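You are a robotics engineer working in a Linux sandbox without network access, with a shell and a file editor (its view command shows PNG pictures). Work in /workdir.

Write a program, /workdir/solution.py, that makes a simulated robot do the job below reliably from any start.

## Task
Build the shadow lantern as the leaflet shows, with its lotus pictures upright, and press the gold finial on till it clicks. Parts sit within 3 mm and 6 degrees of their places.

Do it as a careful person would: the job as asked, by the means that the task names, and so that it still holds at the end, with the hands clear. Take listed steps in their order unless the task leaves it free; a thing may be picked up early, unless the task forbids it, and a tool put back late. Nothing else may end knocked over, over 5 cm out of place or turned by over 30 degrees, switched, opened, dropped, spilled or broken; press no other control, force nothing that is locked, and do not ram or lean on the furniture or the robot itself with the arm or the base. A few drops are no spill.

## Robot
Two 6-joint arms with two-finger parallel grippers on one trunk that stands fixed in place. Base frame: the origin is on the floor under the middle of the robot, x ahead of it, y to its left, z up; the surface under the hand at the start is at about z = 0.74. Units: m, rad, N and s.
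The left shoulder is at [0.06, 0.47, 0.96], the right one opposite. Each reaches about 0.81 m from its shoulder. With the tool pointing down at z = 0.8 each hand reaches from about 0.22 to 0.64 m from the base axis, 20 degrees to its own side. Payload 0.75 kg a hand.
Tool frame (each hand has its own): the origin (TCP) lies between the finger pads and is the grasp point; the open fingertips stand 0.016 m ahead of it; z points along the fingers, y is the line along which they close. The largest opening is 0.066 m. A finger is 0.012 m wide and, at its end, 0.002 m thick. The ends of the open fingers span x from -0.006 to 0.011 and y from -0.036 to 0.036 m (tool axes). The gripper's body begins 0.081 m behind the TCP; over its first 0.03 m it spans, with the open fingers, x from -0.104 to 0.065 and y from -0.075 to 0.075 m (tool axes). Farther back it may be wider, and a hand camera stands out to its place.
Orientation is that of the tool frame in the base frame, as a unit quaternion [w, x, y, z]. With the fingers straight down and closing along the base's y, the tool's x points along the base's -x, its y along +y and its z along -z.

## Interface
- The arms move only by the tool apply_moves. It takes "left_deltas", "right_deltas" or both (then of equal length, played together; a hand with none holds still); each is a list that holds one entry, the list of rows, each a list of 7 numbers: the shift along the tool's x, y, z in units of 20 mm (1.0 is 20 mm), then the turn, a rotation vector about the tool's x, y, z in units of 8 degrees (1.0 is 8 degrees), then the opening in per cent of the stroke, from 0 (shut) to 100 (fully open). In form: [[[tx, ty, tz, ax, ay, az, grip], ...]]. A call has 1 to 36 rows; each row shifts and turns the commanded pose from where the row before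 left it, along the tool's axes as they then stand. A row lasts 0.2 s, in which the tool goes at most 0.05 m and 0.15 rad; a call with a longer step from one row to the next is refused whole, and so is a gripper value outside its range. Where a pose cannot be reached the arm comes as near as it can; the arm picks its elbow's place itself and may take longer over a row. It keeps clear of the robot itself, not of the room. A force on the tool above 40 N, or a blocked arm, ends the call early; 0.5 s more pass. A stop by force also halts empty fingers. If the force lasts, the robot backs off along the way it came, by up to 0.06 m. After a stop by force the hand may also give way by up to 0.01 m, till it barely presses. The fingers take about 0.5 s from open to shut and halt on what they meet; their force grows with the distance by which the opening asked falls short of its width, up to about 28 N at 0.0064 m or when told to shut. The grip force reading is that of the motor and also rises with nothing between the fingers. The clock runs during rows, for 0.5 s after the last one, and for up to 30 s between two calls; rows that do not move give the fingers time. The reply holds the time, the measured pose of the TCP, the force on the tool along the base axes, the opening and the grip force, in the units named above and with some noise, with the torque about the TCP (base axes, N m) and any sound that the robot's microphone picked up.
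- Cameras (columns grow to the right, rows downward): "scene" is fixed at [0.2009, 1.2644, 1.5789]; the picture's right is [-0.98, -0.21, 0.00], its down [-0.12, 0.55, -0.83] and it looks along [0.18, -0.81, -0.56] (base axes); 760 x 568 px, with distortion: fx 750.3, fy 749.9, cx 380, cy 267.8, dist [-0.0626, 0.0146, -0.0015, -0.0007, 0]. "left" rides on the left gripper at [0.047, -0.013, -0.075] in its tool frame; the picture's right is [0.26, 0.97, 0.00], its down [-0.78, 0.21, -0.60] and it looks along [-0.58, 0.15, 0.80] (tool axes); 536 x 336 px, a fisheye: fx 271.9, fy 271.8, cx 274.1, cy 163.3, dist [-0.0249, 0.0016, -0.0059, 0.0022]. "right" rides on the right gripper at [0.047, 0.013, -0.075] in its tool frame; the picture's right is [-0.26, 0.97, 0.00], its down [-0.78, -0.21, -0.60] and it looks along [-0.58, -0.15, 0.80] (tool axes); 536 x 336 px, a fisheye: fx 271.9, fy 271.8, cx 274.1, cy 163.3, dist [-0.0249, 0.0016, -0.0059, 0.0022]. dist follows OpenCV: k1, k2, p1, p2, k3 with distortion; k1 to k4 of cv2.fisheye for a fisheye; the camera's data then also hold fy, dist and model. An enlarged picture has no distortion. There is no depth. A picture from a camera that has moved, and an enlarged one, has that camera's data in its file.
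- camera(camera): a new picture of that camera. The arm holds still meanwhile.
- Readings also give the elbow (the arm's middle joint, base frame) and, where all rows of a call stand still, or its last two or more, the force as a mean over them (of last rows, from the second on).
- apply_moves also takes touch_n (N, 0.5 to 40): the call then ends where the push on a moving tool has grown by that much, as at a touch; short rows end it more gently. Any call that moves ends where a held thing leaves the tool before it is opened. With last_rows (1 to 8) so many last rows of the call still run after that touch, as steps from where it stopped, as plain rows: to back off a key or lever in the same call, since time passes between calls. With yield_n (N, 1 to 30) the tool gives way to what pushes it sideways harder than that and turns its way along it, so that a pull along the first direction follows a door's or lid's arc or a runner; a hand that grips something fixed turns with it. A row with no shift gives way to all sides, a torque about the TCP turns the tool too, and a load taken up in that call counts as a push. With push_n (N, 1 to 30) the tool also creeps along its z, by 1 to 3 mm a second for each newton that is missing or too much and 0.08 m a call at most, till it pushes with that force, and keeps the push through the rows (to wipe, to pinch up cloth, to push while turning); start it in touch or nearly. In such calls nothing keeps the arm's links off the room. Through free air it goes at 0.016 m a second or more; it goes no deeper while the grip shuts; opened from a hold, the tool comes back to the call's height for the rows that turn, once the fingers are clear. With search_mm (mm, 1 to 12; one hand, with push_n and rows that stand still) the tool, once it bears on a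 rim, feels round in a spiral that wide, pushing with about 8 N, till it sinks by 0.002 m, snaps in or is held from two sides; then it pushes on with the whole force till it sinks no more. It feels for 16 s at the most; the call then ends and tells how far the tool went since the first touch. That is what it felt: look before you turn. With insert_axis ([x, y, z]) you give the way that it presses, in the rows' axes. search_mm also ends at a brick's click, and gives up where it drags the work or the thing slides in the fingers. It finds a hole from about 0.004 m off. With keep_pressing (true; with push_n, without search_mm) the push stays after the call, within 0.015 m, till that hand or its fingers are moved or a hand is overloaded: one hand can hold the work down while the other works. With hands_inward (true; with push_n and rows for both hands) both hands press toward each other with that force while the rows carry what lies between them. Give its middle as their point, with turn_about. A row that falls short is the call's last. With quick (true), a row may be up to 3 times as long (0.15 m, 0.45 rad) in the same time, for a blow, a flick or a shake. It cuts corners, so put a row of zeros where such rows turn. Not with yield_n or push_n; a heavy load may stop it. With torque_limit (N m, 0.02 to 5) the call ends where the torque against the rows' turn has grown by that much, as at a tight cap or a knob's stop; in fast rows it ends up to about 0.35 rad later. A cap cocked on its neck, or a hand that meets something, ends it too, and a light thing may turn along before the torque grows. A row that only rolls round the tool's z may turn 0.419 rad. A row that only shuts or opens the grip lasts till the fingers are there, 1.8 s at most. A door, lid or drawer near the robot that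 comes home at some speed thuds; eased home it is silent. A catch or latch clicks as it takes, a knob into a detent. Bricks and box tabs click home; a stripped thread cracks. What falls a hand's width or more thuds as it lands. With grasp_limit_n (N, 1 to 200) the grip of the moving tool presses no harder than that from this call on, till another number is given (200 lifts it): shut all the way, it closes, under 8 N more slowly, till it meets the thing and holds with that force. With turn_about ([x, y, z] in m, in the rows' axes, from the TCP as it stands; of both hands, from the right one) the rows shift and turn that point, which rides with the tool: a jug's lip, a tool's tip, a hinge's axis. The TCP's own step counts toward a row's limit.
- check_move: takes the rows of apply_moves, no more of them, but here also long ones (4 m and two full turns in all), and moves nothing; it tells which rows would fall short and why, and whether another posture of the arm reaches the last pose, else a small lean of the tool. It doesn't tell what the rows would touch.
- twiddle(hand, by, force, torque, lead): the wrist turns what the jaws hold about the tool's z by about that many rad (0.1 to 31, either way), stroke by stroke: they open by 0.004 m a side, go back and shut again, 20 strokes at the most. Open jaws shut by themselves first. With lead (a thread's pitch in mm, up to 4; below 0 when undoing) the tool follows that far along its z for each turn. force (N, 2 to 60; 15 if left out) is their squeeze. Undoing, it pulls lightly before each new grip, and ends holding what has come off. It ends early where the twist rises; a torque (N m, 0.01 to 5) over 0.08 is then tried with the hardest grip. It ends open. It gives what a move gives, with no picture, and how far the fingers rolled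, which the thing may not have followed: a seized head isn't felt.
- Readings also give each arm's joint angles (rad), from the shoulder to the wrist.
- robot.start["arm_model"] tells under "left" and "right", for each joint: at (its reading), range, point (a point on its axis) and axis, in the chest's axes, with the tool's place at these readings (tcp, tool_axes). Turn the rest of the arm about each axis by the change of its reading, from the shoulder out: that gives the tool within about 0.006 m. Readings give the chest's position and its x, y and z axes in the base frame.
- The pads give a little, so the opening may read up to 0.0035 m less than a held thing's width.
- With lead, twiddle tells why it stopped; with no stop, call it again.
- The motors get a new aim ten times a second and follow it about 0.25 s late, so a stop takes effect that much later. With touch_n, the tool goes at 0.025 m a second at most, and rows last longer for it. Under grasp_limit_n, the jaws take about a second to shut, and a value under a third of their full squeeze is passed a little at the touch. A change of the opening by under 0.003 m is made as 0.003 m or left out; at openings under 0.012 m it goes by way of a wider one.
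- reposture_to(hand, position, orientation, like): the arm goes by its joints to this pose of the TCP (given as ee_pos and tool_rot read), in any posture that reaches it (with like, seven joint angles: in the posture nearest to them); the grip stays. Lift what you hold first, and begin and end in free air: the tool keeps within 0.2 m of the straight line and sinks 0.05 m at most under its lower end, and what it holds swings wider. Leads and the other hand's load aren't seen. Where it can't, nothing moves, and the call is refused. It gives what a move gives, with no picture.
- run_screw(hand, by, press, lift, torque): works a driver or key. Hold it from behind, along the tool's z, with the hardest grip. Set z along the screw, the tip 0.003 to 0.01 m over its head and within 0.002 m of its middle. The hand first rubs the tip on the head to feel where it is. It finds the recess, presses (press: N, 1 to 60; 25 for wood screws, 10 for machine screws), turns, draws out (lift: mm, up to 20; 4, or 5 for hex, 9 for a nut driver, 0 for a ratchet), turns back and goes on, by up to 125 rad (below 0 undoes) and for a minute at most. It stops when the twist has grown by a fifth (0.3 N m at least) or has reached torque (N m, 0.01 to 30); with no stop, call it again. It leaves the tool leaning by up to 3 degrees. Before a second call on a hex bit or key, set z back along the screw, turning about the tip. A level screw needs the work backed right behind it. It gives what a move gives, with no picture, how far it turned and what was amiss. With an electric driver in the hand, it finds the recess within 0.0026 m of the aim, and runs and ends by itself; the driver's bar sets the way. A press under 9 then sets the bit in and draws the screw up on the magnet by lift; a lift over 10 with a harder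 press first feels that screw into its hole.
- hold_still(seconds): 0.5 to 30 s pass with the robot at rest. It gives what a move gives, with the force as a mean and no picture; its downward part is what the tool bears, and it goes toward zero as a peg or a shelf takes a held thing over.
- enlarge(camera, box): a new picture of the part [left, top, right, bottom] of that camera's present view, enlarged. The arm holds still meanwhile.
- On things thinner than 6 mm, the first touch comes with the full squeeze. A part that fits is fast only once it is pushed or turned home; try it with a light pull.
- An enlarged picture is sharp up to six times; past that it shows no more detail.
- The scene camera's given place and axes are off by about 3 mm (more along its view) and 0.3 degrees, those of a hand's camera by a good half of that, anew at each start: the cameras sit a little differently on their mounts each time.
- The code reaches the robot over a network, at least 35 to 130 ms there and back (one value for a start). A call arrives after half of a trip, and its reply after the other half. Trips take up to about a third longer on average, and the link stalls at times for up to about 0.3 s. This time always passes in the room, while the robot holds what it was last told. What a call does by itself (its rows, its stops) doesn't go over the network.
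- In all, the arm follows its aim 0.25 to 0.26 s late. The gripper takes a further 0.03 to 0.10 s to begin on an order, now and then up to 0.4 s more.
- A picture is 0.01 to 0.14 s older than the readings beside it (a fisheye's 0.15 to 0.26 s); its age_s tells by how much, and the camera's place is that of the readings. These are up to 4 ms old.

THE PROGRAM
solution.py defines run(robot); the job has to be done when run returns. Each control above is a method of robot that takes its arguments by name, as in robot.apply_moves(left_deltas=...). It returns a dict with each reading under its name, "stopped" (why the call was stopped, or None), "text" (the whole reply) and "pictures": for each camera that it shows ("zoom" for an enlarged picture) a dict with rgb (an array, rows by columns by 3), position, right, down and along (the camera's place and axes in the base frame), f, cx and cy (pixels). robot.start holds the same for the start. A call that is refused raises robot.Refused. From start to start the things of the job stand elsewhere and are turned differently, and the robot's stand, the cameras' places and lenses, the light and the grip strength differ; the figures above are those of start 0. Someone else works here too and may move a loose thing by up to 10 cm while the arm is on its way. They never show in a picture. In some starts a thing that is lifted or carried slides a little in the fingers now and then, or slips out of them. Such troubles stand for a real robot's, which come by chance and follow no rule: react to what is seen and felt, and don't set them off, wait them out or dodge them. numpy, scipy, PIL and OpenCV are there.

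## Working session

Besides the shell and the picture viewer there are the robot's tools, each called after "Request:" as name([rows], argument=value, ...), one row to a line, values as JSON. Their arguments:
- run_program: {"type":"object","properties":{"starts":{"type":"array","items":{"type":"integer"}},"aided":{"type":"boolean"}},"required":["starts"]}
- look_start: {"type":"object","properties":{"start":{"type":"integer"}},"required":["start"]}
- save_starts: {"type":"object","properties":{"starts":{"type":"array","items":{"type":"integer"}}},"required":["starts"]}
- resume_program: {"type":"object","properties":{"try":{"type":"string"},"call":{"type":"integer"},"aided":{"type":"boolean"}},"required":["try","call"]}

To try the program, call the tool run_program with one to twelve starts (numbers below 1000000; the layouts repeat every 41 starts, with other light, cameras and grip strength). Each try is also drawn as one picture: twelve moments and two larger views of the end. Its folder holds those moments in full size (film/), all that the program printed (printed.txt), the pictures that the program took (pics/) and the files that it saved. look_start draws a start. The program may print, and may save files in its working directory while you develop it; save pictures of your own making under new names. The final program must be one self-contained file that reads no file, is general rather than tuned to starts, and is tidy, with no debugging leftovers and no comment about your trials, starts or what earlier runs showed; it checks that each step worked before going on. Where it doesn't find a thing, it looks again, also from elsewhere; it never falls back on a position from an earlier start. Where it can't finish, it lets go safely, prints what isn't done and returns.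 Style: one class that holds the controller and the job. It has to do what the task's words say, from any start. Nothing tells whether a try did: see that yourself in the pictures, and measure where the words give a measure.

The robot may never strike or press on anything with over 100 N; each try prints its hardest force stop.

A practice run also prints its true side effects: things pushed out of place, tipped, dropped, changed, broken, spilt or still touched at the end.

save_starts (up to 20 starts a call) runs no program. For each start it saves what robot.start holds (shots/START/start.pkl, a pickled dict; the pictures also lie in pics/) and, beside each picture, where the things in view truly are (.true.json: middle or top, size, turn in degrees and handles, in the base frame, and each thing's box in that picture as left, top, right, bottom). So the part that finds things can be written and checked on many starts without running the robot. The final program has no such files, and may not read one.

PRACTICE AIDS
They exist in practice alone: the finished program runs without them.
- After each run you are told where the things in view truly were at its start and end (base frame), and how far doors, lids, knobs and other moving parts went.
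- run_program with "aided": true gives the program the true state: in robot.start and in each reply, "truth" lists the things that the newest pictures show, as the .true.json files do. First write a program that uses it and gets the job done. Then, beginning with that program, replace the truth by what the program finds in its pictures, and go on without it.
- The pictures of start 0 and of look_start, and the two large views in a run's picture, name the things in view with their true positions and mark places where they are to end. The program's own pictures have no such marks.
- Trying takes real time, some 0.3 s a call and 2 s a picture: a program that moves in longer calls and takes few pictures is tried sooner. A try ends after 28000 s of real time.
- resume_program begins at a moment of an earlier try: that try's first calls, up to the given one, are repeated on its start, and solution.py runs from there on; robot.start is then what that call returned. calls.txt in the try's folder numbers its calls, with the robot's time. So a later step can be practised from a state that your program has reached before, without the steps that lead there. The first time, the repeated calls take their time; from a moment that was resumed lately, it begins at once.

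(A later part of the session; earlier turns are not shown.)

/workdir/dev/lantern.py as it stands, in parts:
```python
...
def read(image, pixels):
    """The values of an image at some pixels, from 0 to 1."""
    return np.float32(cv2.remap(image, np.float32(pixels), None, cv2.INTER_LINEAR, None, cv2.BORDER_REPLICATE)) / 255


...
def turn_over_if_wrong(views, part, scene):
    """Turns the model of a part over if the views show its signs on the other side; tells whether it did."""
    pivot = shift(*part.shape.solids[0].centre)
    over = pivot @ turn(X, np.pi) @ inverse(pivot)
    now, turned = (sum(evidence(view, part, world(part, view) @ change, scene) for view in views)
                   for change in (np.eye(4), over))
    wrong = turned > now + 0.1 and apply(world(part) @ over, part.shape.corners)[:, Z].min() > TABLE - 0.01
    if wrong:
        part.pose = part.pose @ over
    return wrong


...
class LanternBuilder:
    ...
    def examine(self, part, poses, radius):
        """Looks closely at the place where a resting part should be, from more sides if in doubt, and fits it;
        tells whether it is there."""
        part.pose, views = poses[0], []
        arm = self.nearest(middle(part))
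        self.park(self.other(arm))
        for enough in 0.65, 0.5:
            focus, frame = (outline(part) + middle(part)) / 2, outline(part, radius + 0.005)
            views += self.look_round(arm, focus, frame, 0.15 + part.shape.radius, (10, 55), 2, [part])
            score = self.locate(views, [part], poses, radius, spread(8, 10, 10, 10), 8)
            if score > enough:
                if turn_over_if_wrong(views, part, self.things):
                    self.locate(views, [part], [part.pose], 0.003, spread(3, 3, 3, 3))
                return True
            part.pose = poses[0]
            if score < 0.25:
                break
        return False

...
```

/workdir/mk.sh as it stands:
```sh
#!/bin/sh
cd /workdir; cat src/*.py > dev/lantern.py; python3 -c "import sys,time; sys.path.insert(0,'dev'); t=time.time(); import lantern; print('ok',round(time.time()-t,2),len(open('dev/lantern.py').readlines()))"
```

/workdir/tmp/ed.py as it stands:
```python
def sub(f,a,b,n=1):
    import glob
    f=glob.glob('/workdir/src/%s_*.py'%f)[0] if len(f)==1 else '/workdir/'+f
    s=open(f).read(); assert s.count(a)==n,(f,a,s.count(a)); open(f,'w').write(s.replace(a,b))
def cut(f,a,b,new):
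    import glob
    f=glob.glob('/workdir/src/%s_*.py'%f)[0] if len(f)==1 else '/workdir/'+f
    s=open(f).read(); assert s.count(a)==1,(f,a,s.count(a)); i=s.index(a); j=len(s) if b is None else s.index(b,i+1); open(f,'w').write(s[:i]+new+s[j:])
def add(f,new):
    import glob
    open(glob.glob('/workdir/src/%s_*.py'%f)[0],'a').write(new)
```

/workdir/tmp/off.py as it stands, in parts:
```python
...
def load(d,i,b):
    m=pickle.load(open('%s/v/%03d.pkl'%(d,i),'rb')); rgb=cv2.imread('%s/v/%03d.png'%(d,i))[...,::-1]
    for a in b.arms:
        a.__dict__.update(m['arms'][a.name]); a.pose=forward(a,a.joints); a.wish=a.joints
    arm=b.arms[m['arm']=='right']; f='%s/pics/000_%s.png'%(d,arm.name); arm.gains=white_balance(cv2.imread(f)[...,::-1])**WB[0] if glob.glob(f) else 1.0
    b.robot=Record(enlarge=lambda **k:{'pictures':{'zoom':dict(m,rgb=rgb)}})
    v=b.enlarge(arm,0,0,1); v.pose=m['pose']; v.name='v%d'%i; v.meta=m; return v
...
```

```bash
cd /workdir/tmp && cat > e30.py <<'EOF'
from ed import *
sub('c','turned > now + 0.1 and','turned > now + 0.15 and')
sub('d','for enough in 0.65, 0.5:','for enough in 0.65, 0.56:')
EOF
python3 e30.py && cd .. && ./mk.sh && awk 'length>120' dev/lantern.py; cd tmp; time OMP_NUM_THREADS=1 python3 t2.py 2>&1 | tail -32 | cut -c1-170
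```

```text
ok 0.5 1857
0 ok 508s cpu5
1 ok 483s cpu11
2 ok 484s cpu4
3 ok 500s cpu11
4 ok 522s cpu10| finia Lt5.5 Lt3.8 
5 ok 494s cpu5
6 ok 532s cpu11| tea l Rt3.5 Rt3.2 
7 ok 536s cpu18| tea l Rt4.6 Rt4.5 | drum Rt6.5 Rt2.4 | panel R4.2 R3.3 
8 ok 498s cpu4
9 ok 511s cpu5| panel Rh4.1 Rh3.4 L1.4 | panel R4.5 R3.6 
10 ok 533s cpu14| tea l Rt3.4 Rt3.3 | tea l L4.9 L4.5 
11 ok 522s cpu15| tea l Rt5.3 Rt7.4 | tea l Rt5.3 R4.3 | finia L5.0 L1.1
12 ok 550s cpu19| tea l Lt7.7 Lt5.4 | tea l Rt6.6 Rt5.8 
13 ok 538s cpu11| tea l Lt5.0 Lt4.6 | panel Rh6.6 Rh5.9 L4.2 
14 ok 525s cpu12| finia Rt4.3 Rt3.6 
15 ok 549s cpu10| tea l R5.0 R4.4 | draw DT9 | tea l Rt6.1 Rt5.0 
16 ok 535s cpu7| tea l Lt6.2 Lt5.7 | panel Rh5.2 Rh4.6 L2.8 
17 ok 532s cpu9| tea l Rt6.4 Rt6.3 | tea l R4.1 R2.9 
18 ok 537s cpu8| draw DT9 | tea l Rt4.1 Rt3.4 
19 ok 522s cpu14| finia Lt7.1 Lt4.0 
20 ok 510s cpu10| finia Lt5.8 Lt4.6 
21 ok 507s cpu8| finia Lt5.7 Lt4.7 
22 ok 494s cpu4| panel R4.1 R3.1 
23 ok 544s cpu12| tea l Rt6.1 Rt5.0 | finia Lt8.2 Lt5.9 
24 ok 495s cpu8| panel Rh4.2 Rh3.6 L2.2 
25 ok 496s cpu5
26 ok 550s cpu9| tea l Rt4.2 Rt5.3 
28 ok 510s cpu4
29 ok 496s cpu4
real	2m18.764s
user	4m26.619s
sys	0m2.128s
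```

```bash
cd /workdir && cp tmp/solution_hooks.py solution.py && cat solution.py && cat tmp/tum.sh
```

```text
import sys; sys.path.insert(0,'/workdir/dev')
import hooks
def run(robot): hooks.run(robot)
#!/bin/bash
r=$1; shift
for s in "$@"; do echo "== $s"; grep -E "DROP|examine|  plan |TURNED|PRINT|READY|> hand_over" /workdir/runs/${r}_start$s/log.txt | sed -n '/DROP/,$p' | sed -E 's/^ *[0-9]+ //; s/ +/ /g; s/ cpu.*//; s/list[0-9]+ //; s/-> rec //; s/tool z.*//; s/Trying again, since//; s/mine-true/m-t/; s/ (drum|roof) 1//; s/examine -> /ex /' | cut -c1-130 | awk '{k=$2 $3 $4; gsub(/[0-9.]/,"",k)} !(k==p2||k==p1){print} {p2=p1;p1=k}' | grep -v "slipped out" | awk '/DROP/{if(b!="" && (bad||n>4))printf "%s",b; else if(b!="")print "  (plain)"; b="";n=0;bad=0} {b=b $0 "\n"; if($0~/READY/)done=1; if($0~/PRINT/&&$0!~/ENOUGH/||$0~/TURNED|DOWN|False/)bad=1} END{printf "%s",b}'; done
```

Request:
run_program(starts=[289,293,297,305,307,310,313,315], aided=true)

```text
start 289: the program ran to its end; ended at 1979 s after 867 calls; force stops 0; side effects: none; picture: runs/054_start289/film.png
truly, at the start (base frame, m): lantern base middle [0.447, 0.051, 0.799], turned -93.0 degrees; lantern post middle [0.499, 0.44, 0.827], turned -97.0 degrees; lantern post middle [0.491, 0.381, 0.827], turned -97.0 degrees; lantern post middle [0.484, 0.321, 0.827], turned -97.0 degrees; lantern post middle [0.476, 0.262, 0.827], turned -97.0 degrees; lantern roof middle [0.357, 0.494, 0.776], turned -96.0 degrees; lotus panel middle [0.428, -0.116, 0.809], turned -89.0 degrees; lotus panel middle [0.431, -0.248, 0.809], turned -89.0 degrees; lotus panel middle [0.498, -0.114, 0.809], turned -89.0 degrees; lotus panel middle [0.501, -0.246, 0.809], turned -89.0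 degrees; battery tea light middle [0.36, -0.231, 0.773], turned 122.0 degrees; battery tea light middle [0.317, -0.007, 0.764], turned -158.0 degrees; shadow drum middle [0.669, -0.227, 0.768], turned -172.0 degrees; lantern finial middle [0.345, 0.241, 0.761], turned -50.0 degrees; lantern panel board middle [0.386, -0.183, 0.753], turned -89.0 degrees; shadow lantern leaflet middle [0.683, 0.088, 0.873], turned -86.0 degrees
truly, at the end (base frame, m): lantern base middle [0.447, 0.051, 0.799], turned -93.0 degrees; lantern post middle [0.499, 0.44, 0.827], turned -97.0 degrees; lantern post middle [0.491, 0.381, 0.827], turned -97.0 degrees; lantern post middle [0.484, 0.321, 0.827], turned -97.0 degrees; lantern post middle [0.476, 0.262, 0.827], turned -97.0 degrees; lantern roof middle [0.302, -0.085, 0.773], turned 1.0 degrees; lotus panel middle [0.428, -0.116, 0.809], turned -89.0 degrees; lotus panel middle [0.431, -0.248, 0.809], turned -89.0 degrees; lotus panel middle [0.498, -0.114, 0.809], turned -89.0 degrees; lotus panel middle [0.501, -0.246, 0.809], turned -89.0 degrees; battery tea light middle [0.36, -0.231, 0.773], turned 122.0 degrees; battery tea light middle [0.317, -0.002, 0.764], turned -156.0 degrees; shadow drum middle [0.764, -0.067, 0.772], turned -82.0 degrees; lantern finial middle [0.345, 0.241, 0.761], turned -50.0 degrees; lantern post board middle [0.383, 0.364, 0.753], turned -97.0 degrees; cake box leaflet middle [0.33, -0.751, 0.873], turned 0.0 degrees
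Trying again, since the right arm was halted: the drum 1 has slipped out.
Trying again, since there is no way to bring the drum 1 to its place.
Trying again, since there is no way to bring the drum 1 to its place.
Trying again, since there is no way to bring the drum 1 to its place.
GAVE UP not everything was found on the table
Trying again, since the left arm was halted: the roof 1 has slipped out.
Trying again, since the left arm was halted: the roof 1 has slipped out.
Trying again, since the left arm has no free way.
Trying again, since the right arm was halted: the roof 1 has slipped out.
ENOUGH

start 293: the program ran to its end; ended at 1229 s after 531 calls; force stops 0; side effects: none; picture: runs/054_start293/film.png
truly, at the start (base frame, m): lantern base middle [0.397, 0.174, 0.799], turned -91.0 degrees; lantern post middle [0.501, 0.534, 0.827], turned -97.0 degrees; lantern post middle [0.494, 0.474, 0.827], turned -97.0 degrees; lantern post middle [0.487, 0.415, 0.827], turned -97.0 degrees; lantern post middle [0.479, 0.355, 0.827], turned -97.0 degrees; lantern roof middle [0.363, 0.565, 0.776], turned -92.0 degrees; lotus panel middle [0.443, -0.024, 0.809], turned -90.0 degrees; lotus panel middle [0.443, -0.156, 0.809], turned -90.0 degrees; lotus panel middle [0.513, -0.024, 0.809], turned -90.0 degrees; lotus panel middle [0.513, -0.156, 0.809], turned -90.0 degrees; battery tea light middle [0.338, -0.252, 0.764], turned 31.0 degrees; battery tea light middle [0.503, -0.25, 0.764], turned -6.0 degrees; shadow drum middle [0.254, 0.033, 0.774], turned 95.0 degrees; lantern finial middle [0.559, 0.485, 0.751], turned 84.0 degrees; lantern post board middle [0.386, 0.457, 0.753], turned -97.0 degrees; lantern panel board middle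 [0.4, -0.09, 0.753], turned -90.0 degrees
truly, at the end (base frame, m): lantern base middle [0.397, 0.174, 0.799], turned -91.0 degrees; lantern post middle [0.501, 0.534, 0.827], turned -97.0 degrees; lantern post middle [0.494, 0.474, 0.827], turned -97.0 degrees; lantern post middle [0.487, 0.415, 0.827], turned -97.0 degrees; lantern post middle [0.479, 0.355, 0.827], turned -97.0 degrees; lantern roof middle [0.329, -0.018, 0.776], turned 90.0 degrees; lotus panel middle [0.445, -0.024, 0.809], turned -90.0 degrees; lotus panel middle [0.445, -0.156, 0.809], turned -90.0 degrees; lotus panel middle [0.515, -0.024, 0.809], turned -90.0 degrees; lotus panel middle [0.513, -0.156, 0.809], turned -90.0 degrees; battery tea light middle [0.338, -0.252, 0.764], turned 31.0 degrees; battery tea light middle [0.503, -0.25, 0.764], turned -6.0 degrees; shadow drum middle [0.397, 0.174, 0.834], turned -146.0 degrees; lantern finial middle [0.559, 0.485, 0.751], turned 84.0 degrees; cake box leaflet middle [0.33, -0.651, 0.873], turned 0.0 degrees; lantern post board middle [0.386, 0.457, 0.753], turned -97.0 degrees
Trying again, since the left arm was halted: the drum 1 has slipped out.
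Trying again, since the left arm was halted: the drum 1 has slipped out.
Trying again, since the left arm was halted: the drum 1 has slipped out.
Trying again, since the left arm was halted: the roof 1 has slipped out.
Trying again, since the left arm was halted: the roof 1 has slipped out.
Trying again, since the left arm was halted: the roof 1 has slipped out.
ENOUGH

start 297: the program ran to its end; ended at 1159 s after 516 calls; force stops 0; side effects: none; picture: runs/054_start297/film.png
truly, at the start (base frame, m): lantern base middle [0.461, 0.169, 0.799], turned -91.0 degrees; lantern post middle [0.488, 0.551, 0.827], turned -88.0 degrees; lantern post middle [0.489, 0.491, 0.827], turned -88.0 degrees; lantern post middle [0.491, 0.432, 0.827], turned -88.0 degrees; lantern post middle [0.493, 0.372, 0.827], turned -88.0 degrees; lantern roof middle [0.359, 0.506, 0.776], turned -62.0 degrees; lotus panel middle [0.443, -0.024, 0.809], turned -90.0 degrees; lotus panel middle [0.443, -0.156, 0.809], turned -90.0 degrees; lotus panel middle [0.513, -0.024, 0.809], turned -90.0 degrees; lotus panel middle [0.513, -0.156, 0.809], turned -90.0 degrees; battery tea light middle [0.378, -0.251, 0.764], turned 176.0 degrees; battery tea light middle [0.401, 0.076, 0.762], turned -7.0 degrees; shadow drum middle [0.272, -0.093, 0.778], turned -156.0 degrees; lantern finial middle [0.266, 0.287, 0.751], turned -127.0 degrees; lantern post board middle [0.385, 0.459, 0.753], turned -88.0 degrees; shadow lantern leaflet middle [0.717, 0.159, 0.873], turned -89.0 degrees
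truly, at the end (base frame, m): lantern base middle [0.461, 0.169, 0.799], turned -91.0 degrees; lantern post middle [0.488, 0.551, 0.827], turned -88.0 degrees; lantern post middle [0.489, 0.491, 0.827], turned -88.0 degrees; lantern post middle [0.491, 0.432, 0.827], turned -88.0 degrees; lantern post middle [0.493, 0.372, 0.827], turned -88.0 degrees; lantern roof middle [0.28, 0.248, 0.763], turned 55.0 degrees; lotus panel middle [0.443, -0.024, 0.809], turned -90.0 degrees; lotus panel middle [0.448, -0.156, 0.809], turned -90.0 degrees; lotus panel middle [0.513, -0.024, 0.809], turned -90.0 degrees; lotus panel middle [0.513, -0.156, 0.809], turned -90.0 degrees; battery tea light middle [0.424, -0.288, 0.764], turned 178.0 degrees; battery tea light middle [0.404, 0.077, 0.762], turned -1.0 degrees; shadow drum middle [0.461, 0.169, 0.834], turned 29.0 degrees; lantern finial middle [0.266, 0.287, 0.751], turned -127.0 degrees; cake box leaflet middle [0.33, -0.651, 0.873], turned 0.0 degrees; lantern post board middle [0.385, 0.459, 0.753], turned -88.0 degrees
Trying again, since the left arm was halted: the drum 1 has slipped out.
Trying again, since the left arm was halted: the drum 1 has slipped out.
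Trying again, since the left arm was halted: the drum 1 has slipped out.
Trying again, since the left arm was halted: the roof 1 has slipped out.
Trying again, since the left arm was halted: the roof 1 has slipped out.
Trying again, since the left arm was halted: the roof 1 has slipped out.
ENOUGH

start 305: the program ran to its end; ended at 1115 s after 495 calls; force stops 0; side effects: den roof on the floor; picture: runs/054_start305/film.png
truly, at the start (base frame, m): lantern base middle [0.453, 0.118, 0.799], turned -74.0 degrees; lantern post middle [0.547, 0.499, 0.827], turned -89.0 degrees; lantern post middle [0.547, 0.439, 0.827], turned -89.0 degrees; lantern post middle [0.548, 0.379, 0.827], turned -89.0 degrees; lantern post middle [0.549, 0.319, 0.827], turned -89.0 degrees; lantern roof middle [0.401, 0.392, 0.776], turned 170.0 degrees; lotus panel middle [0.466, -0.092, 0.809], turned -86.0 degrees; lotus panel middle [0.475, -0.223, 0.809], turned -86.0 degrees; lotus panel middle [0.536, -0.087, 0.809], turned -86.0 degrees; lotus panel middle [0.544, -0.219, 0.809], turned -86.0 degrees; battery tea light middle [0.32, 0.023, 0.764], turned -112.0 degrees; battery tea light middle [0.628, -0.113, 0.764], turned -4.0 degrees; shadow drum middle [0.352, -0.24, 0.778], turned 91.0 degrees; lantern finial middle [0.495, 0.556, 0.751], turned 148.0 degrees; lantern panel board middle [0.427, -0.16, 0.753], turned -86.0 degrees; lantern post board middle [0.443, 0.407, 0.753], turned -89.0 degrees
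truly, at the end (base frame, m): lantern base middle [0.453, 0.118, 0.799], turned -74.0 degrees; lantern post middle [0.547, 0.499, 0.827], turned -89.0 degrees; lantern post middle [0.547, 0.439, 0.827], turned -89.0 degrees; lantern post middle [0.548, 0.379, 0.827], turned -89.0 degrees; lantern post middle [0.549, 0.319, 0.827], turned -89.0 degrees; lantern roof middle [0.191, 0.471, 0.023], turned -123.0 degrees; lotus panel middle [0.466, -0.092, 0.809], turned -86.0 degrees; lotus panel middle [0.475, -0.223, 0.809], turned -86.0 degrees; lotus panel middle [0.536, -0.087, 0.809], turned -86.0 degrees; lotus panel middle [0.544, -0.219, 0.809], turned -86.0 degrees; battery tea light middle [0.32, 0.024, 0.764], turned -112.0 degrees; battery tea light middle [0.628, -0.113, 0.764], turned -4.0 degrees; shadow drum middle [0.454, 0.118, 0.834], turned -121.0 degrees; lantern finial middle [0.495, 0.556, 0.751], turned 148.0 degrees; cake box leaflet middle [0.38, -0.701, 0.873], turned 0.0 degrees; lantern post board middle [0.443, 0.408, 0.753], turned -89.0 degrees
Trying again, since the right arm was halted: the drum 1 has slipped out.
Trying again, since the right arm was halted: the drum 1 has slipped out.
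Trying again, since the right arm was halted: the drum 1 has slipped out.
Trying again, since the left arm was halted: the roof 1 has slipped out.
Trying again, since the left arm was halted: the roof 1 has slipped out.
Trying again, since the left arm was halted: the roof 1 has slipped out.
ENOUGH

start 307: the program ran to its end; ended at 1069 s after 500 calls; force stops 0; side effects: none; picture: runs/054_start307/film.png
truly, at the start (base frame, m): lantern base middle [0.349, 0.033, 0.799], turned -85.0 degrees; lantern post middle [0.438, 0.368, 0.827], turned -91.0 degrees; lantern post middle [0.437, 0.308, 0.827], turned -91.0 degrees; lantern post middle [0.437, 0.248, 0.827], turned -91.0 degrees; lantern post middle [0.436, 0.188, 0.827], turned -91.0 degrees; lantern roof middle [0.266, 0.428, 0.775], turned 176.0 degrees; lotus panel middle [0.381, -0.193, 0.809], turned -89.0 degrees; lotus panel middle [0.384, -0.325, 0.809], turned -89.0 degrees; lotus panel middle [0.451, -0.192, 0.809], turned -89.0 degrees; lotus panel middle [0.454, -0.324, 0.809], turned -89.0 degrees; battery tea light middle [0.429, -0.108, 0.764], turned -120.0 degrees; battery tea light middle [0.33, -0.179, 0.773], turned 92.0 degrees; shadow drum middle [0.228, -0.315, 0.778], turned -177.0 degrees; lantern finial middle [0.224, 0.094, 0.751], turned 108.0 degrees; lantern panel board middle [0.339, -0.26, 0.753], turned -89.0 degrees; lantern post board middle [0.332, 0.279, 0.753], turned -91.0 degrees
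truly, at the end (base frame, m): lantern base middle [0.35, 0.033, 0.799], turned -85.0 degrees; lantern post middle [0.438, 0.368, 0.827], turned -91.0 degrees; lantern post middle [0.438, 0.308, 0.827], turned -91.0 degrees; lantern post middle [0.437, 0.248, 0.827], turned -91.0 degrees; lantern post middle [0.436, 0.188, 0.827], turned -91.0 degrees; lantern roof middle [0.242, 0.22, 0.773], turned -93.0 degrees; lotus panel middle [0.386, -0.193, 0.809], turned -89.0 degrees; lotus panel middle [0.384, -0.325, 0.809], turned -89.0 degrees; lotus panel middle [0.451, -0.192, 0.809], turned -89.0 degrees; lotus panel middle [0.454, -0.324, 0.809], turned -89.0 degrees; battery tea light middle [0.429, -0.108, 0.764], turned -120.0 degrees; battery tea light middle [0.33, -0.179, 0.773], turned 92.0 degrees; shadow drum middle [0.35, 0.034, 0.834], turned -87.0 degrees; lantern finial middle [0.224, 0.094, 0.751], turned 108.0 degrees; lantern post board middle [0.332, 0.279, 0.753], turned -91.0 degrees
Trying again, since the right arm was halted: the drum 1 has slipped out.
Trying again, since the right arm was halted: the drum 1 has slipped out.
Trying again, since the right arm has no free way.
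Trying again, since the right arm has no free way.
Trying again, since the right arm has no free way.
Trying again, since the right arm has no free way.
Trying again, since the right arm has no free way.
Trying again, since the right arm has no free way.
Trying again, since the right arm has no free way.
Trying again, since the right arm has no free way.
Trying again, since the right arm has no free way.
Trying again, since the right arm has no free way.
GAVE UP the drum 1 could not be put in its place
Trying again, since the drum 1 is held the wrong way round.
Trying again, since the right arm was halted: the drum 1 has slipped out.
Trying again, since the left arm was halted: the roof 1 has slipped out.
Trying again, since there is no way to bring the roof 1 to its place.
Trying again, since there is no way to bring the roof 1 to its place.
Trying again, since there is no way to bring the roof 1 to its place.
Trying again, since there is no way to bring the roof 1 to its place.
Trying again, since there is no way to bring the roof 1 to its place.
Trying again, since there is no way to bring the roof 1 to its place.
Trying again, since there is no way to bring the roof 1 to its place.
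Trying again, since there is no way to bring the roof 1 to its place.
Trying again, since there is no way to bring the roof 1 to its place.
Trying again, since there is no way to bring the roof 1 to its place.
Trying again, since there is no way to bring the roof 1 to its place.
GAVE UP the roof 1 could not be put in its place

start 310: the program ran to its end; ended at 1259 s after 571 calls; force stops 0; side effects: none; picture: runs/054_start310/film.png
truly, at the start (base frame, m): lantern base middle [0.415, 0.111, 0.799], turned -71.0 degrees; lantern post middle [0.493, 0.453, 0.827], turned -91.0 degrees; lantern post middle [0.491, 0.393, 0.827], turned -91.0 degrees; lantern post middle [0.49, 0.333, 0.827], turned -91.0 degrees; lantern post middle [0.489, 0.273, 0.827], turned -91.0 degrees; lantern roof middle [0.357, 0.466, 0.776], turned -116.0 degrees; lotus panel middle [0.424, -0.099, 0.809], turned -87.0 degrees; lotus panel middle [0.43, -0.231, 0.809], turned -87.0 degrees; lotus panel middle [0.494, -0.095, 0.809], turned -87.0 degrees; lotus panel middle [0.5, -0.227, 0.809], turned -87.0 degrees; battery tea light middle [0.341, -0.08, 0.773], turned 176.0 degrees; battery tea light middle [0.265, -0.343, 0.755], turned -1.0 degrees; shadow drum middle [0.378, -0.275, 0.778], turned 91.0 degrees; lantern finial middle [0.437, 0.272, 0.761], turned -18.0 degrees; lantern panel board middle [0.384, -0.167, 0.753], turned -87.0 degrees; lantern post board middle [0.386, 0.365, 0.753], turned -91.0 degrees
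truly, at the end (base frame, m): lantern base middle [0.415, 0.112, 0.799], turned -71.0 degrees; lantern post middle [0.493, 0.453, 0.827], turned -91.0 degrees; lantern post middle [0.491, 0.393, 0.827], turned -91.0 degrees; lantern post middle [0.49, 0.333, 0.827], turned -91.0 degrees; lantern post middle [0.489, 0.273, 0.827], turned -91.0 degrees; lantern roof middle [0.299, 0.351, 0.773], turned 90.0 degrees; lotus panel middle [0.424, -0.099, 0.809], turned -87.0 degrees; lotus panel middle [0.43, -0.231, 0.809], turned -87.0 degrees; lotus panel middle [0.494, -0.095, 0.809], turned -87.0 degrees; lotus panel middle [0.5, -0.227, 0.809], turned -87.0 degrees; battery tea light middle [0.341, -0.08, 0.773], turned 176.0 degrees; battery tea light middle [0.265, -0.343, 0.755], turned -1.0 degrees; shadow drum middle [0.212, -0.23, 0.772], turned 55.0 degrees; lantern finial middle [0.437, 0.272, 0.761], turned -18.0 degrees; cake box leaflet middle [0.33, -0.701, 0.873], turned 0.0 degrees; lantern post board middle [0.386, 0.365, 0.753], turned -91.0 degrees
Trying again, since the right arm was halted: the drum 1 has slipped out.
GAVE UP not everything was found on the table
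Trying again, since the left arm was halted: the roof 1 has slipped out.
Trying again, since the left arm was halted: the roof 1 has slipped out.
Trying again, since the right arm was halted: the roof 1 has slipped out.
ENOUGH

start 313: the program ran to its end; ended at 1146 s after 523 calls; force stops 0; side effects: none; picture: runs/054_start313/film.png
truly, at the start (base frame, m): lantern base middle [0.48, 0.18, 0.799], turned -90.0 degrees; lantern post middle [0.557, 0.498, 0.827], turned -99.0 degrees; lantern post middle [0.548, 0.439, 0.827], turned -99.0 degrees; lantern post middle [0.539, 0.379, 0.827], turned -99.0 degrees; lantern post middle [0.53, 0.32, 0.827], turned -99.0 degrees; lantern roof middle [0.412, 0.586, 0.775], turned 116.0 degrees; lotus panel middle [0.477, -0.018, 0.809], turned -90.0 degrees; lotus panel middle [0.477, -0.15, 0.809], turned -90.0 degrees; lotus panel middle [0.547, -0.017, 0.809], turned -90.0 degrees; lotus panel middle [0.547, -0.149, 0.809], turned -90.0 degrees; battery tea light middle [0.391, -0.251, 0.755], turned -176.0 degrees; battery tea light middle [0.298, -0.162, 0.773], turned 77.0 degrees; shadow drum middle [0.337, 0.167, 0.768], turned 58.0 degrees; lantern finial middle [0.293, 0.319, 0.761], turned -85.0 degrees; lantern panel board middle [0.434, -0.084, 0.753], turned -90.0 degrees; lantern post board middle [0.44, 0.425, 0.753], turned -99.0 degrees
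truly, at the end (base frame, m): lantern base middle [0.48, 0.18, 0.799], turned -90.0 degrees; lantern post middle [0.557, 0.498, 0.827], turned -99.0 degrees; lantern post middle [0.548, 0.439, 0.827], turned -99.0 degrees; lantern post middle [0.539, 0.379, 0.827], turned -99.0 degrees; lantern post middle [0.53, 0.32, 0.827], turned -99.0 degrees; lantern roof middle [0.263, 0.18, 0.766], turned -91.0 degrees; lotus panel middle [0.477, -0.018, 0.809], turned -90.0 degrees; lotus panel middle [0.477, -0.15, 0.809], turned -90.0 degrees; lotus panel middle [0.547, -0.017, 0.809], turned -90.0 degrees; lotus panel middle [0.547, -0.149, 0.809], turned -90.0 degrees; battery tea light middle [0.391, -0.251, 0.755], turned -176.0 degrees; battery tea light middle [0.298, -0.162, 0.773], turned 77.0 degrees; shadow drum middle [0.48, 0.181, 0.834], turned 75.0 degrees; lantern finial middle [0.288, 0.32, 0.761], turned -102.0 degrees; cake box leaflet middle [0.38, -0.651, 0.873], turned 0.0 degrees; lantern post board middle [0.44, 0.425, 0.753], turned -99.0 degrees
Trying again, since the left arm was halted: the drum 1 has slipped out.
Trying again, since the left arm was halted: the drum 1 has slipped out.
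Trying again, since the drum 1 is held the wrong way round.
Trying again, since the left arm was halted: the drum 1 has slipped out.
Trying again, since the drum 1 is held the wrong way round.
Trying again, since the drum 1 is held the wrong way round.
Trying again, since the left arm was halted: the roof 1 has slipped out.
Trying again, since the left arm was halted: the roof 1 has slipped out.
Trying again, since the left arm was halted: the roof 1 has slipped out.
ENOUGH

start 315: the program ran to its end; ended at 1258 s after 547 calls; force stops 0; side effects: none; picture: runs/054_start315/film.png
truly, at the start (base frame, m): lantern base middle [0.475, 0.042, 0.799], turned -82.0 degrees; lantern post middle [0.552, 0.371, 0.827], turned -97.0 degrees; lantern post middle [0.545, 0.312, 0.827], turned -97.0 degrees; lantern post middle [0.537, 0.252, 0.827], turned -97.0 degrees; lantern post middle [0.53, 0.193, 0.827], turned -97.0 degrees; lantern roof middle [0.428, 0.43, 0.776], turned 145.0 degrees; lotus panel middle [0.493, -0.174, 0.809], turned -90.0 degrees; lotus panel middle [0.493, -0.306, 0.809], turned -90.0 degrees; lotus panel middle [0.563, -0.174, 0.809], turned -90.0 degrees; lotus panel middle [0.563, -0.306, 0.809], turned -90.0 degrees; battery tea light middle [0.487, -0.394, 0.764], turned -79.0 degrees; battery tea light middle [0.335, -0.332, 0.773], turned -26.0 degrees; shadow drum middle [0.436, -0.309, 0.778], turned -154.0 degrees; lantern finial middle [0.32, -0.073, 0.751], turned 96.0 degrees; lantern panel board middle [0.45, -0.24, 0.753], turned -90.0 degrees; lantern post board middle [0.437, 0.295, 0.753], turned -97.0 degrees
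truly, at the end (base frame, m): lantern base middle [0.475, 0.042, 0.799], turned -82.0 degrees; lantern post middle [0.552, 0.371, 0.827], turned -97.0 degrees; lantern post middle [0.545, 0.312, 0.827], turned -97.0 degrees; lantern post middle [0.612, 0.319, 0.748], turned -91.0 degrees; lantern post middle [0.614, 0.088, 0.748], turned -166.0 degrees; lantern roof middle [0.28, -0.085, 0.765], turned -91.0 degrees; lotus panel middle [0.495, -0.174, 0.809], turned -90.0 degrees; lotus panel middle [0.493, -0.306, 0.809], turned -90.0 degrees; lotus panel middle [0.563, -0.174, 0.809], turned -90.0 degrees; lotus panel middle [0.563, -0.306, 0.809], turned -90.0 degrees; battery tea light middle [0.418, -0.405, 0.764], turned -85.0 degrees; battery tea light middle [0.335, -0.332, 0.773], turned -26.0 degrees; shadow drum middle [0.459, -0.18, 0.778], turned 1.0 degrees; lantern finial middle [0.32, -0.075, 0.751], turned 100.0 degrees
Trying again, since the right arm was halted: the drum 1 has slipped out.
Trying again, since there is no way to bring the drum 1 to its place.
Trying again, since there is no way to bring the drum 1 to its place.
Trying again, since there is no way to bring the drum 1 to its place.
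Trying again, since there is no way to bring the drum 1 to its place.
Trying again, since there is no way to bring the drum 1 to its place.
Trying again, since there is no way to bring the drum 1 to its place.
Trying again, since there is no way to bring the drum 1 to its place.
Trying again, since there is no way to bring the drum 1 to its place.
Trying again, since there is no way to bring the drum 1 to its place.
Trying again, since there is no way to bring the drum 1 to its place.
Trying again, since there is no way to bring the drum 1 to its place.
GAVE UP the drum 1 could not be put in its place
Trying again, since the left arm was halted: the roof 1 has slipped out.
Trying again, since the left arm was halted: the roof 1 has slipped out.
Trying again, since the left arm was halted: the roof 1 has slipped out.
ENOUGH
```

```bash
cd /workdir && cat tmp/w.sh; grep -n "ENOUGH" runs/054_start305/log.txt; sed -n '/READY roof 1 0/,$p' runs/054_start305/log.txt | cut -c1-200 | head -40; grep -B22 "READY roof 1 0" runs/054_start305/log.txt | cut -c1-200; tmp/tum.sh 054 307 310 315 | head -90
```

```text
#!/bin/sh
# w.sh RUN_startS FROM TO [all] : window of a log
if [ -z "$4" ]; then F="follow|enlarge|vantage|route|adjust"; else F="zzzz"; fi
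awk -v a=$2 -v b=$3 '{n=substr($2,2)+0} n>=a && n<=b' /workdir/runs/$1/log.txt | grep -v -E "$F" | cut -c7-200
924: 1111 #480 PRINT ENOUGH
 1111 #480  READY roof 1 0
 1111 #480 ! install Enough 
 1111 #480 PRINT ENOUGH
 1113 #481 follow left [] -> None dq [2.  4.6 7.3 0.6 3.7 5.4] e [-0.8  0.3 -1.3] w 21.7 F [ 0.8 -0.7 -1. ] +-+--+ 
 1114 #482 follow left [[-0.0, -0.6, 1.85, 0.0, 1.6, -0.0]] -> None dq [2.  4.6 7.3 0.6 3.7 5.4] e [-0.8  0.3 -1.3] w 21.7 F [ 1.  -0.8  0.7] +-+--+ 
 1115 #483 follow right [] -> None dq [2.4 5.6 5.3 3.7 4.4 7.7] e [ 0.5  2.3 -0.4] w 23.0 F [ 0.5 -0.9  0. ] ++-+-- 
 1116 #484 follow right [[0.87, 0.31, 1.61, 0.85, 0.9, -1.41]] -> None dq [2.4 5.7 5.1 3.9 4.7 8. ] e [ 0.5  2.3 -0.5] w 23.0 F [-0.9 -0.5  0. ] ++-+-- 
 1116 #484 > put_aside right
 1122 #485  follow right a(22, 6) -> None dq [ 0.5 -2.7 -0.6 -5.7 -0.9  7.1] e [-0.4 -0.3 -1.4] w 23.0 F [ 3.9  3.8 -0.1] --++-+ 
 1124 #486   follow right a(5, 6) -> None dq [ 1.7  2.5  3.1 -4.  -0.2  3.1] e [-0.7 -1.3 -2.4] w 23.0 F [1.1 0.3 0. ] -++++- 
 1126 #487   follow right a(5, 6) -> None dq [ 2.   3.   3.2  1.6 -1.1  2.9] e [-0.1 -1.3 -2.2] w 23.0 F [0.2 0.6 0.3] -++++- 
 1128 #488   follow right a(5, 6) -> None dq [ 2.3 -5.   1.9 -2.4 -5.7 -6.9] e [ 1.  -1.4  0.7] w 23.0 F [-0.3 -0.3  0.6] -++++- 
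 1130 #489   follow right a(4, 6) -> None dq [ 1.8 -1.7  2.7 -6.9  1.5 -3.8] e [-1.  -1.  -0.3] w 23.0 F [0.1 0.3 0.7] -++++- 
 1132 #490   follow right a(4, 6) -> None dq [ 2.4 -0.4  3.   0.1 -4.4 -1.7] e [ 2.2 -0.5  0.3] w 23.0 F [-2.3 -0.3  1.5] -+-++- 
 1134 #491   follow right a(4, 6) -> None dq [ 1.8  0.7  0.   8.1 -6.   3. ] e [ 2.1 -1.  -0.7] w 23.0 F [-2.2 -1.1  1. ] -+-++- 
 1136 #492   follow right a(2, 6) -> None dq [ 1.5  2.9 -1.5 14.2  8.7 13.6] e [0.8 0.2 0.5] w 23.0 F [-2.9 -2.2  2.2] -+-++- 
 1136 #492  lower right T[ 347.4 -120.   826.9] -> True  
 1137 #493   follow right [] -> None dq [ 1.2  2.5 -1.2 13.9  5.6  9.1] e [1.1 0.1 0.3] w 39.1 F [-1.5 -1.   0.9] -+-++- 
 1137 #493  release right -> None w 39.1  
 1140 #494   TEXT apply_moves None heard: thud, thud
 1140 #494  follow right a(7, 6) -> None dq [ 2.2  1.7 -2.6  1.4 -3.2  0.2] e [-0.5 -0.9  0.1] w 39.1 F [ 0.  -0.1 -3.8] -----+ 
 1142 #495 follow right a(16, 6) -> None dq [-0.4 -2.6  2.1  0.4  2.9 10.2] e [ 0.1  0.  -0. ] w 39.1 F [ 0.9  0.7 -2.1] ----++ 
 1142 #495 END {'calls': 495, 'views': 161, 'robot_s': 1039.5760333538055} cpu 88 rss 415
 1082 #469    vantage right a(12, 3) -> True  
 1083 #470    enlarge right 160 -> v159 f 594 
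 1084 #471    enlarge left 153 -> v160 f 259 
 1084 #471    locate [v158,v159,v160] [roof 1] -> 0.837  
 1085 #471     agree roof 1 0.84 ['v158', 'v159', 'v160']
 1085 #471     sign roof 1 [[0.4, 0.4, 0.0], [-0.0, 0.0, 0.0]] ['v158', 'v159', 'v160']
 1085 #471   sight_load left None -> True inhand [-67.6  -3.6  34. ] ax[-0.5 57.3] mine-true [1.9 0.4 0.6] tilt 1 cpu 0.9
 1085 #471   route right [0.79, 0.22, 1.63, 0.82, 1.01, -1.39] -> [[1.3, 0.31, 0.96, 0.21, 1.2, 0.53],[0.79, 0.22, 1.63, 0.82, 1.01, -1.39]]  
 1092 #472   follow right a(26, 6) -> None dq [ 0.6 -0.2 -1.5 -1.6 -3.4 -0.4] e [-0.  -0.3  0.2] w 65.9 F [3. 5. 1.] --++-- 
 1095 #473   follow right [] -> None dq [ 1.3  2.6  1.7 -0.4 -0.9 -1. ] e [ 0.1 -0.8  0.6] w 39.8 F [ 1.2  1.6 -1.7] --++-- 
 1097 #474   follow right a(4, 6) -> None dq [ 0.5 -0.3  4.1  0.1  1.6  2.7] e [0.7 1.  1.7] w 39.8 F [-2.6 -3.1  0.2] ++-+-- 
 1099 #475    follow right a(6, 6) -> None dq [ 0.8  0.5  1.  -3.5  1.6  2.1] e [ 0.3  0.2 -0.2] w 39.8 F [-2.4 -4.1  0.1] ++-+-- 
 1099 #475   settle right T[300.6  -6.7 985.5] -> None miss [ 0.3  0.2 -0.2] 
 1101 #476    follow right [] -> None dq [ 0.3  4.5  6.8 -2.3 -1.8  4.4] e [ 0.8  1.1 -0.1] w 23.0 F [-1.9 -3.7 -0.1] ++-+-- 
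 1102 #477    follow right [] -> None dq [ 0.3  4.5  6.8 -2.3 -1.8  4.4] e [ 0.8  1.1 -0.1] w 23.0 F [-1.6 -3.6 -0.1] ++-+-- 
 1102 #477   grip right roof 1 -> None w 23.0 [30.8  0.9 36.3] ax[-40.5  -0.4] DOWN 
 1103 #478    follow left [] -> None dq [ 2.7  3.5  9.8 -6.1  5.1 -0.8] e [-1.1 -2.5 -1.1] w 21.7 F [ 1.4 -0.3 -0.4] -+-+-- 
 1103 #478   release left -> None w 21.7  
 1105 #479   follow left a(6, 6) -> None dq [ 1.2 -3.  -3.6 -5.4  0.3  3.1] e [-0.4 -0.2  1.3] w 21.7 F [0.4 4.4 1.7] -+--++ 
 1105 #479   route left [0.0, -0.6, 1.85, 0.0, 1.6, 0.0] -> [[-1.68, 0.43, 1.84, 1.49, 1.64, -0.7],[0.0, -0.6, 1.85, 0.0, 1.6, 0.0]]  
 1111 #480   follow left a(25, 6) -> None dq [2.  4.7 7.7 0.6 4.  5.4] e [-0.8  0.3 -1.4] w 21.7 F [ 1.5 -1.3 -0.4] +-+--+ 
 1111 #480  plan roof 1 roof -> rec cost 0.7 right roof tool z [0.35, 0.62, -0.71] 
 1111 #480  READY roof 1 0
== 307
  (plain)
#148 DROP [ 301.5 -267.7 842.5] tilt 113
#192 PRINT GAVE UP the could not be put in its place
#204 ex False [ 422. -252. 750.] ax[0. 0.] m-t [74. 2. -1.] tilt 90
#208 ex True [ 348.7 -278.8 778.8] ax[14.2 55.5] m-t [ 7.6 2.3 -0.2] tilt 90
#208 plan drum cost 9.0 right stand 
#223 TURNED
#223 PRINT  the is held the wrong way round.
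#232 plan drum cost 4.1 right stand 
#253 ex True [ 243.2 -197.1 777.7] ax[ 28.6 -49.7] m-t [ 8.2 1.6 -0.2] tilt 90
#263 READY 1
#264 DROP [ 279.9 -328.9 858.5] tilt 116
#289 ex False [ 426. -352. 750.] ax[0. 0.] m-t [200. -53. -1.] tilt 90
#293 ex True [ 228.8 -270.9 779.1] ax[ 11.2 -56.2] m-t [8.2 0.7 0.1] tilt 90
#293 plan drum cost 3.4 right drum 
#305 READY 0
#338 ex True [270.7 426.9 748.7] ax[0.2 6.2] m-t [4.8 1.8 0.1] tilt 6
#338 plan roof cost 0.9 left roof 
#350 READY 3
#351 DROP [275.8 215.8 864.5] tilt 101
#374 ex True [261.8 220.2 795.2] ax[-30.9 1.4] DOWN m-t [ 5.5 0.9 -0.1] tilt 147
#374 PRINT  there is no way to bring the to its place.
#495 PRINT GAVE UP the could not be put in its place
== 310
#112 DROP [ 354.1 -327.9 881.5] tilt 101
#137 ex False [ 458. -260. 750.] ax[0. 0.] m-t [246. -30. 6.] tilt 104
#408 PRINT GAVE UP not everything was found on the table
#413 ex True [359.2 464.8 749.1] ax[0. 0.1] m-t [ 2.2 -1.2 -0.4] tilt 0
#413 plan roof cost 0.1 left roof 
#425 READY 3
  (plain)
#470 DROP [291.1 423. 871.8] tilt 89
#493 ex True [288.7 462.2 794.2] ax[-0.5 30.9] DOWN m-t [ 2.5 0.5 -1.1] tilt 147
#493 plan roof cost 6.7 left hand 
#504 > hand_over left rec
#520 READY 1
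#520 DROP [382.2 97. 961.3] tilt 106
#544 ex True [314.8 97. 762.4] ax[-12.4 -4. ] m-t [-1.9 0.1 0.2] tilt 13
#544 plan roof cost 0.4 left roof 
#556 READY 0
#556 PRINT ENOUGH
== 315
#219 DROP [ 388. -187.7 875.2] tilt 106
#248 ex False [ 222. -140. 740.] ax[0. 0.] m-t [-237. 40. -10.] tilt 90
#252 ex True [ 449. -157.8 777.9] ax[ 0.8 -57.3] m-t [-9.6 -5.8 0. ] tilt 90
#252 PRINT  there is no way to bring the to its place.
#392 PRINT GAVE UP the could not be put in its place
#397 ex True [425.1 422.5 749.4] ax[0.6 5.5] m-t [-2.6 -4.9 -0.3] tilt 6
#397 plan roof cost 0.6 left roof 
#410 READY 3
#433 ex True [489.1 231.1 762.8] ax[-7.1 1.1] m-t [-4.2 -5.4 0.1] tilt 7
#433 plan roof cost 1.0 left roof 
#444 READY 2
  (plain)
#481 DROP [361.4 269.1 855.5] tilt 101
#504 ex True [355.6 292.7 794.4] ax[-3.1 30.7] DOWN m-t [-3.8 -3.1 -1. ] tilt 147
#504 plan roof cost 6.5 left hand 
#516 > hand_over left rec
#532 READY 0
#532 PRINT ENOUGH
```

View /workdir/runs/054_start305/film.png

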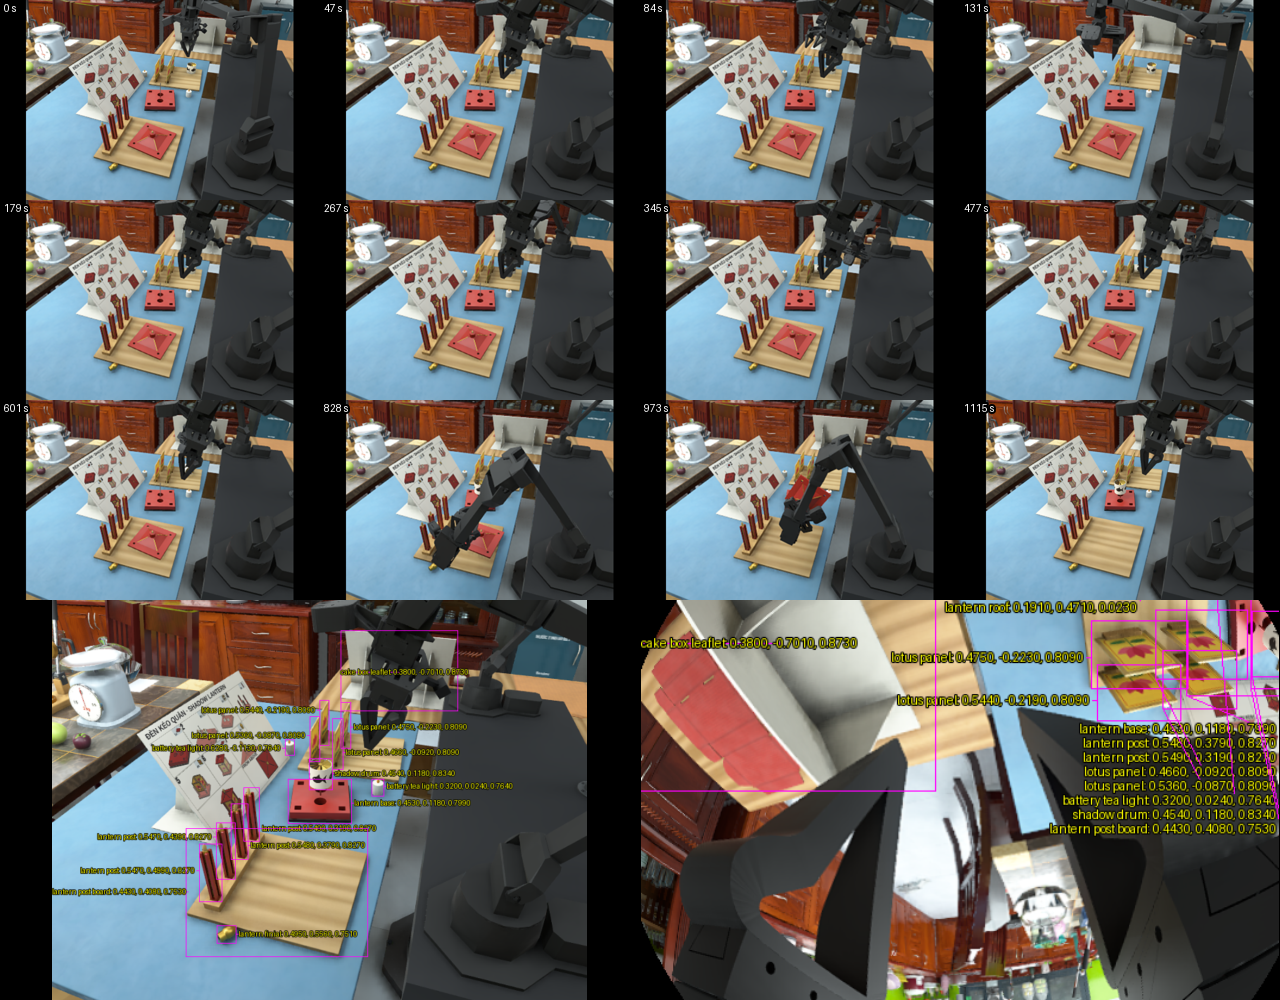

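```bash
cd /workdir; ls shots | wc -l; python3 - <<'EOF'
import json,glob
f=sorted(glob.glob('/workdir/shots/18/pics/*'));print(f)
t=json.load(open([x for x in f if 'scene.true' in x][0])); print(json.dumps(t)[:700])
print(open([x for x in f if x.endswith('scene.json')][0]).read())
EOF
```

```text
124
['/workdir/shots/18/pics/000_left.json', '/workdir/shots/18/pics/000_left.png', '/workdir/shots/18/pics/000_left.true.json', '/workdir/shots/18/pics/000_right.json', '/workdir/shots/18/pics/000_right.png', '/workdir/shots/18/pics/000_right.true.json', '/workdir/shots/18/pics/000_scene.json', '/workdir/shots/18/pics/000_scene.png', '/workdir/shots/18/pics/000_scene.true.json']
{"time_s": 0.0, "things": [{"name": "lantern base", "centre": [0.453, 0.118, 0.799], "size": [0.156, 0.156, 0.118], "yaw": -74.0, "tilt": 0, "foot_top_z": [0.74, 0.858], "box": [305, 244, 410, 345]}, {"name": "lantern post", "centre": [0.547, 0.499, 0.827], "size": [0.016, 0.016, 0.155], "yaw": -89.0, "tilt": 0, "foot_top_z": [0.75, 0.905], "box": [305, 102, 321, 157]}, {"name": "lantern post", "centre": [0.547, 0.439, 0.827], "size": [0.016, 0.016, 0.155], "yaw": -89.0, "tilt": 0, "foot_top_z": [0.75, 0.905], "box": [319, 133, 333, 173]}, {"name": "lantern post", "centre": [0.548, 0.379, 0.827], "size": [0.016, 0.016, 0.155], "yaw": -89.0, "tilt": 0, "foot_top_z": [0.75, 0.905], "box": [333
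{"position": [0.1827, -0.4048, 1.6042], "right": [0.8591, -0.5118, 0.0], "down": [-0.4067, -0.6826, -0.6072], "along": [0.3108, 0.5216, -0.7946], "f": 546.4, "cx": 380.0, "cy": 267.8, "fy": 546.1, "dist": [-0.0626, 0.0146, -0.0015, -0.0007, 0], "model": "radial", "age_s": 0.063}
```

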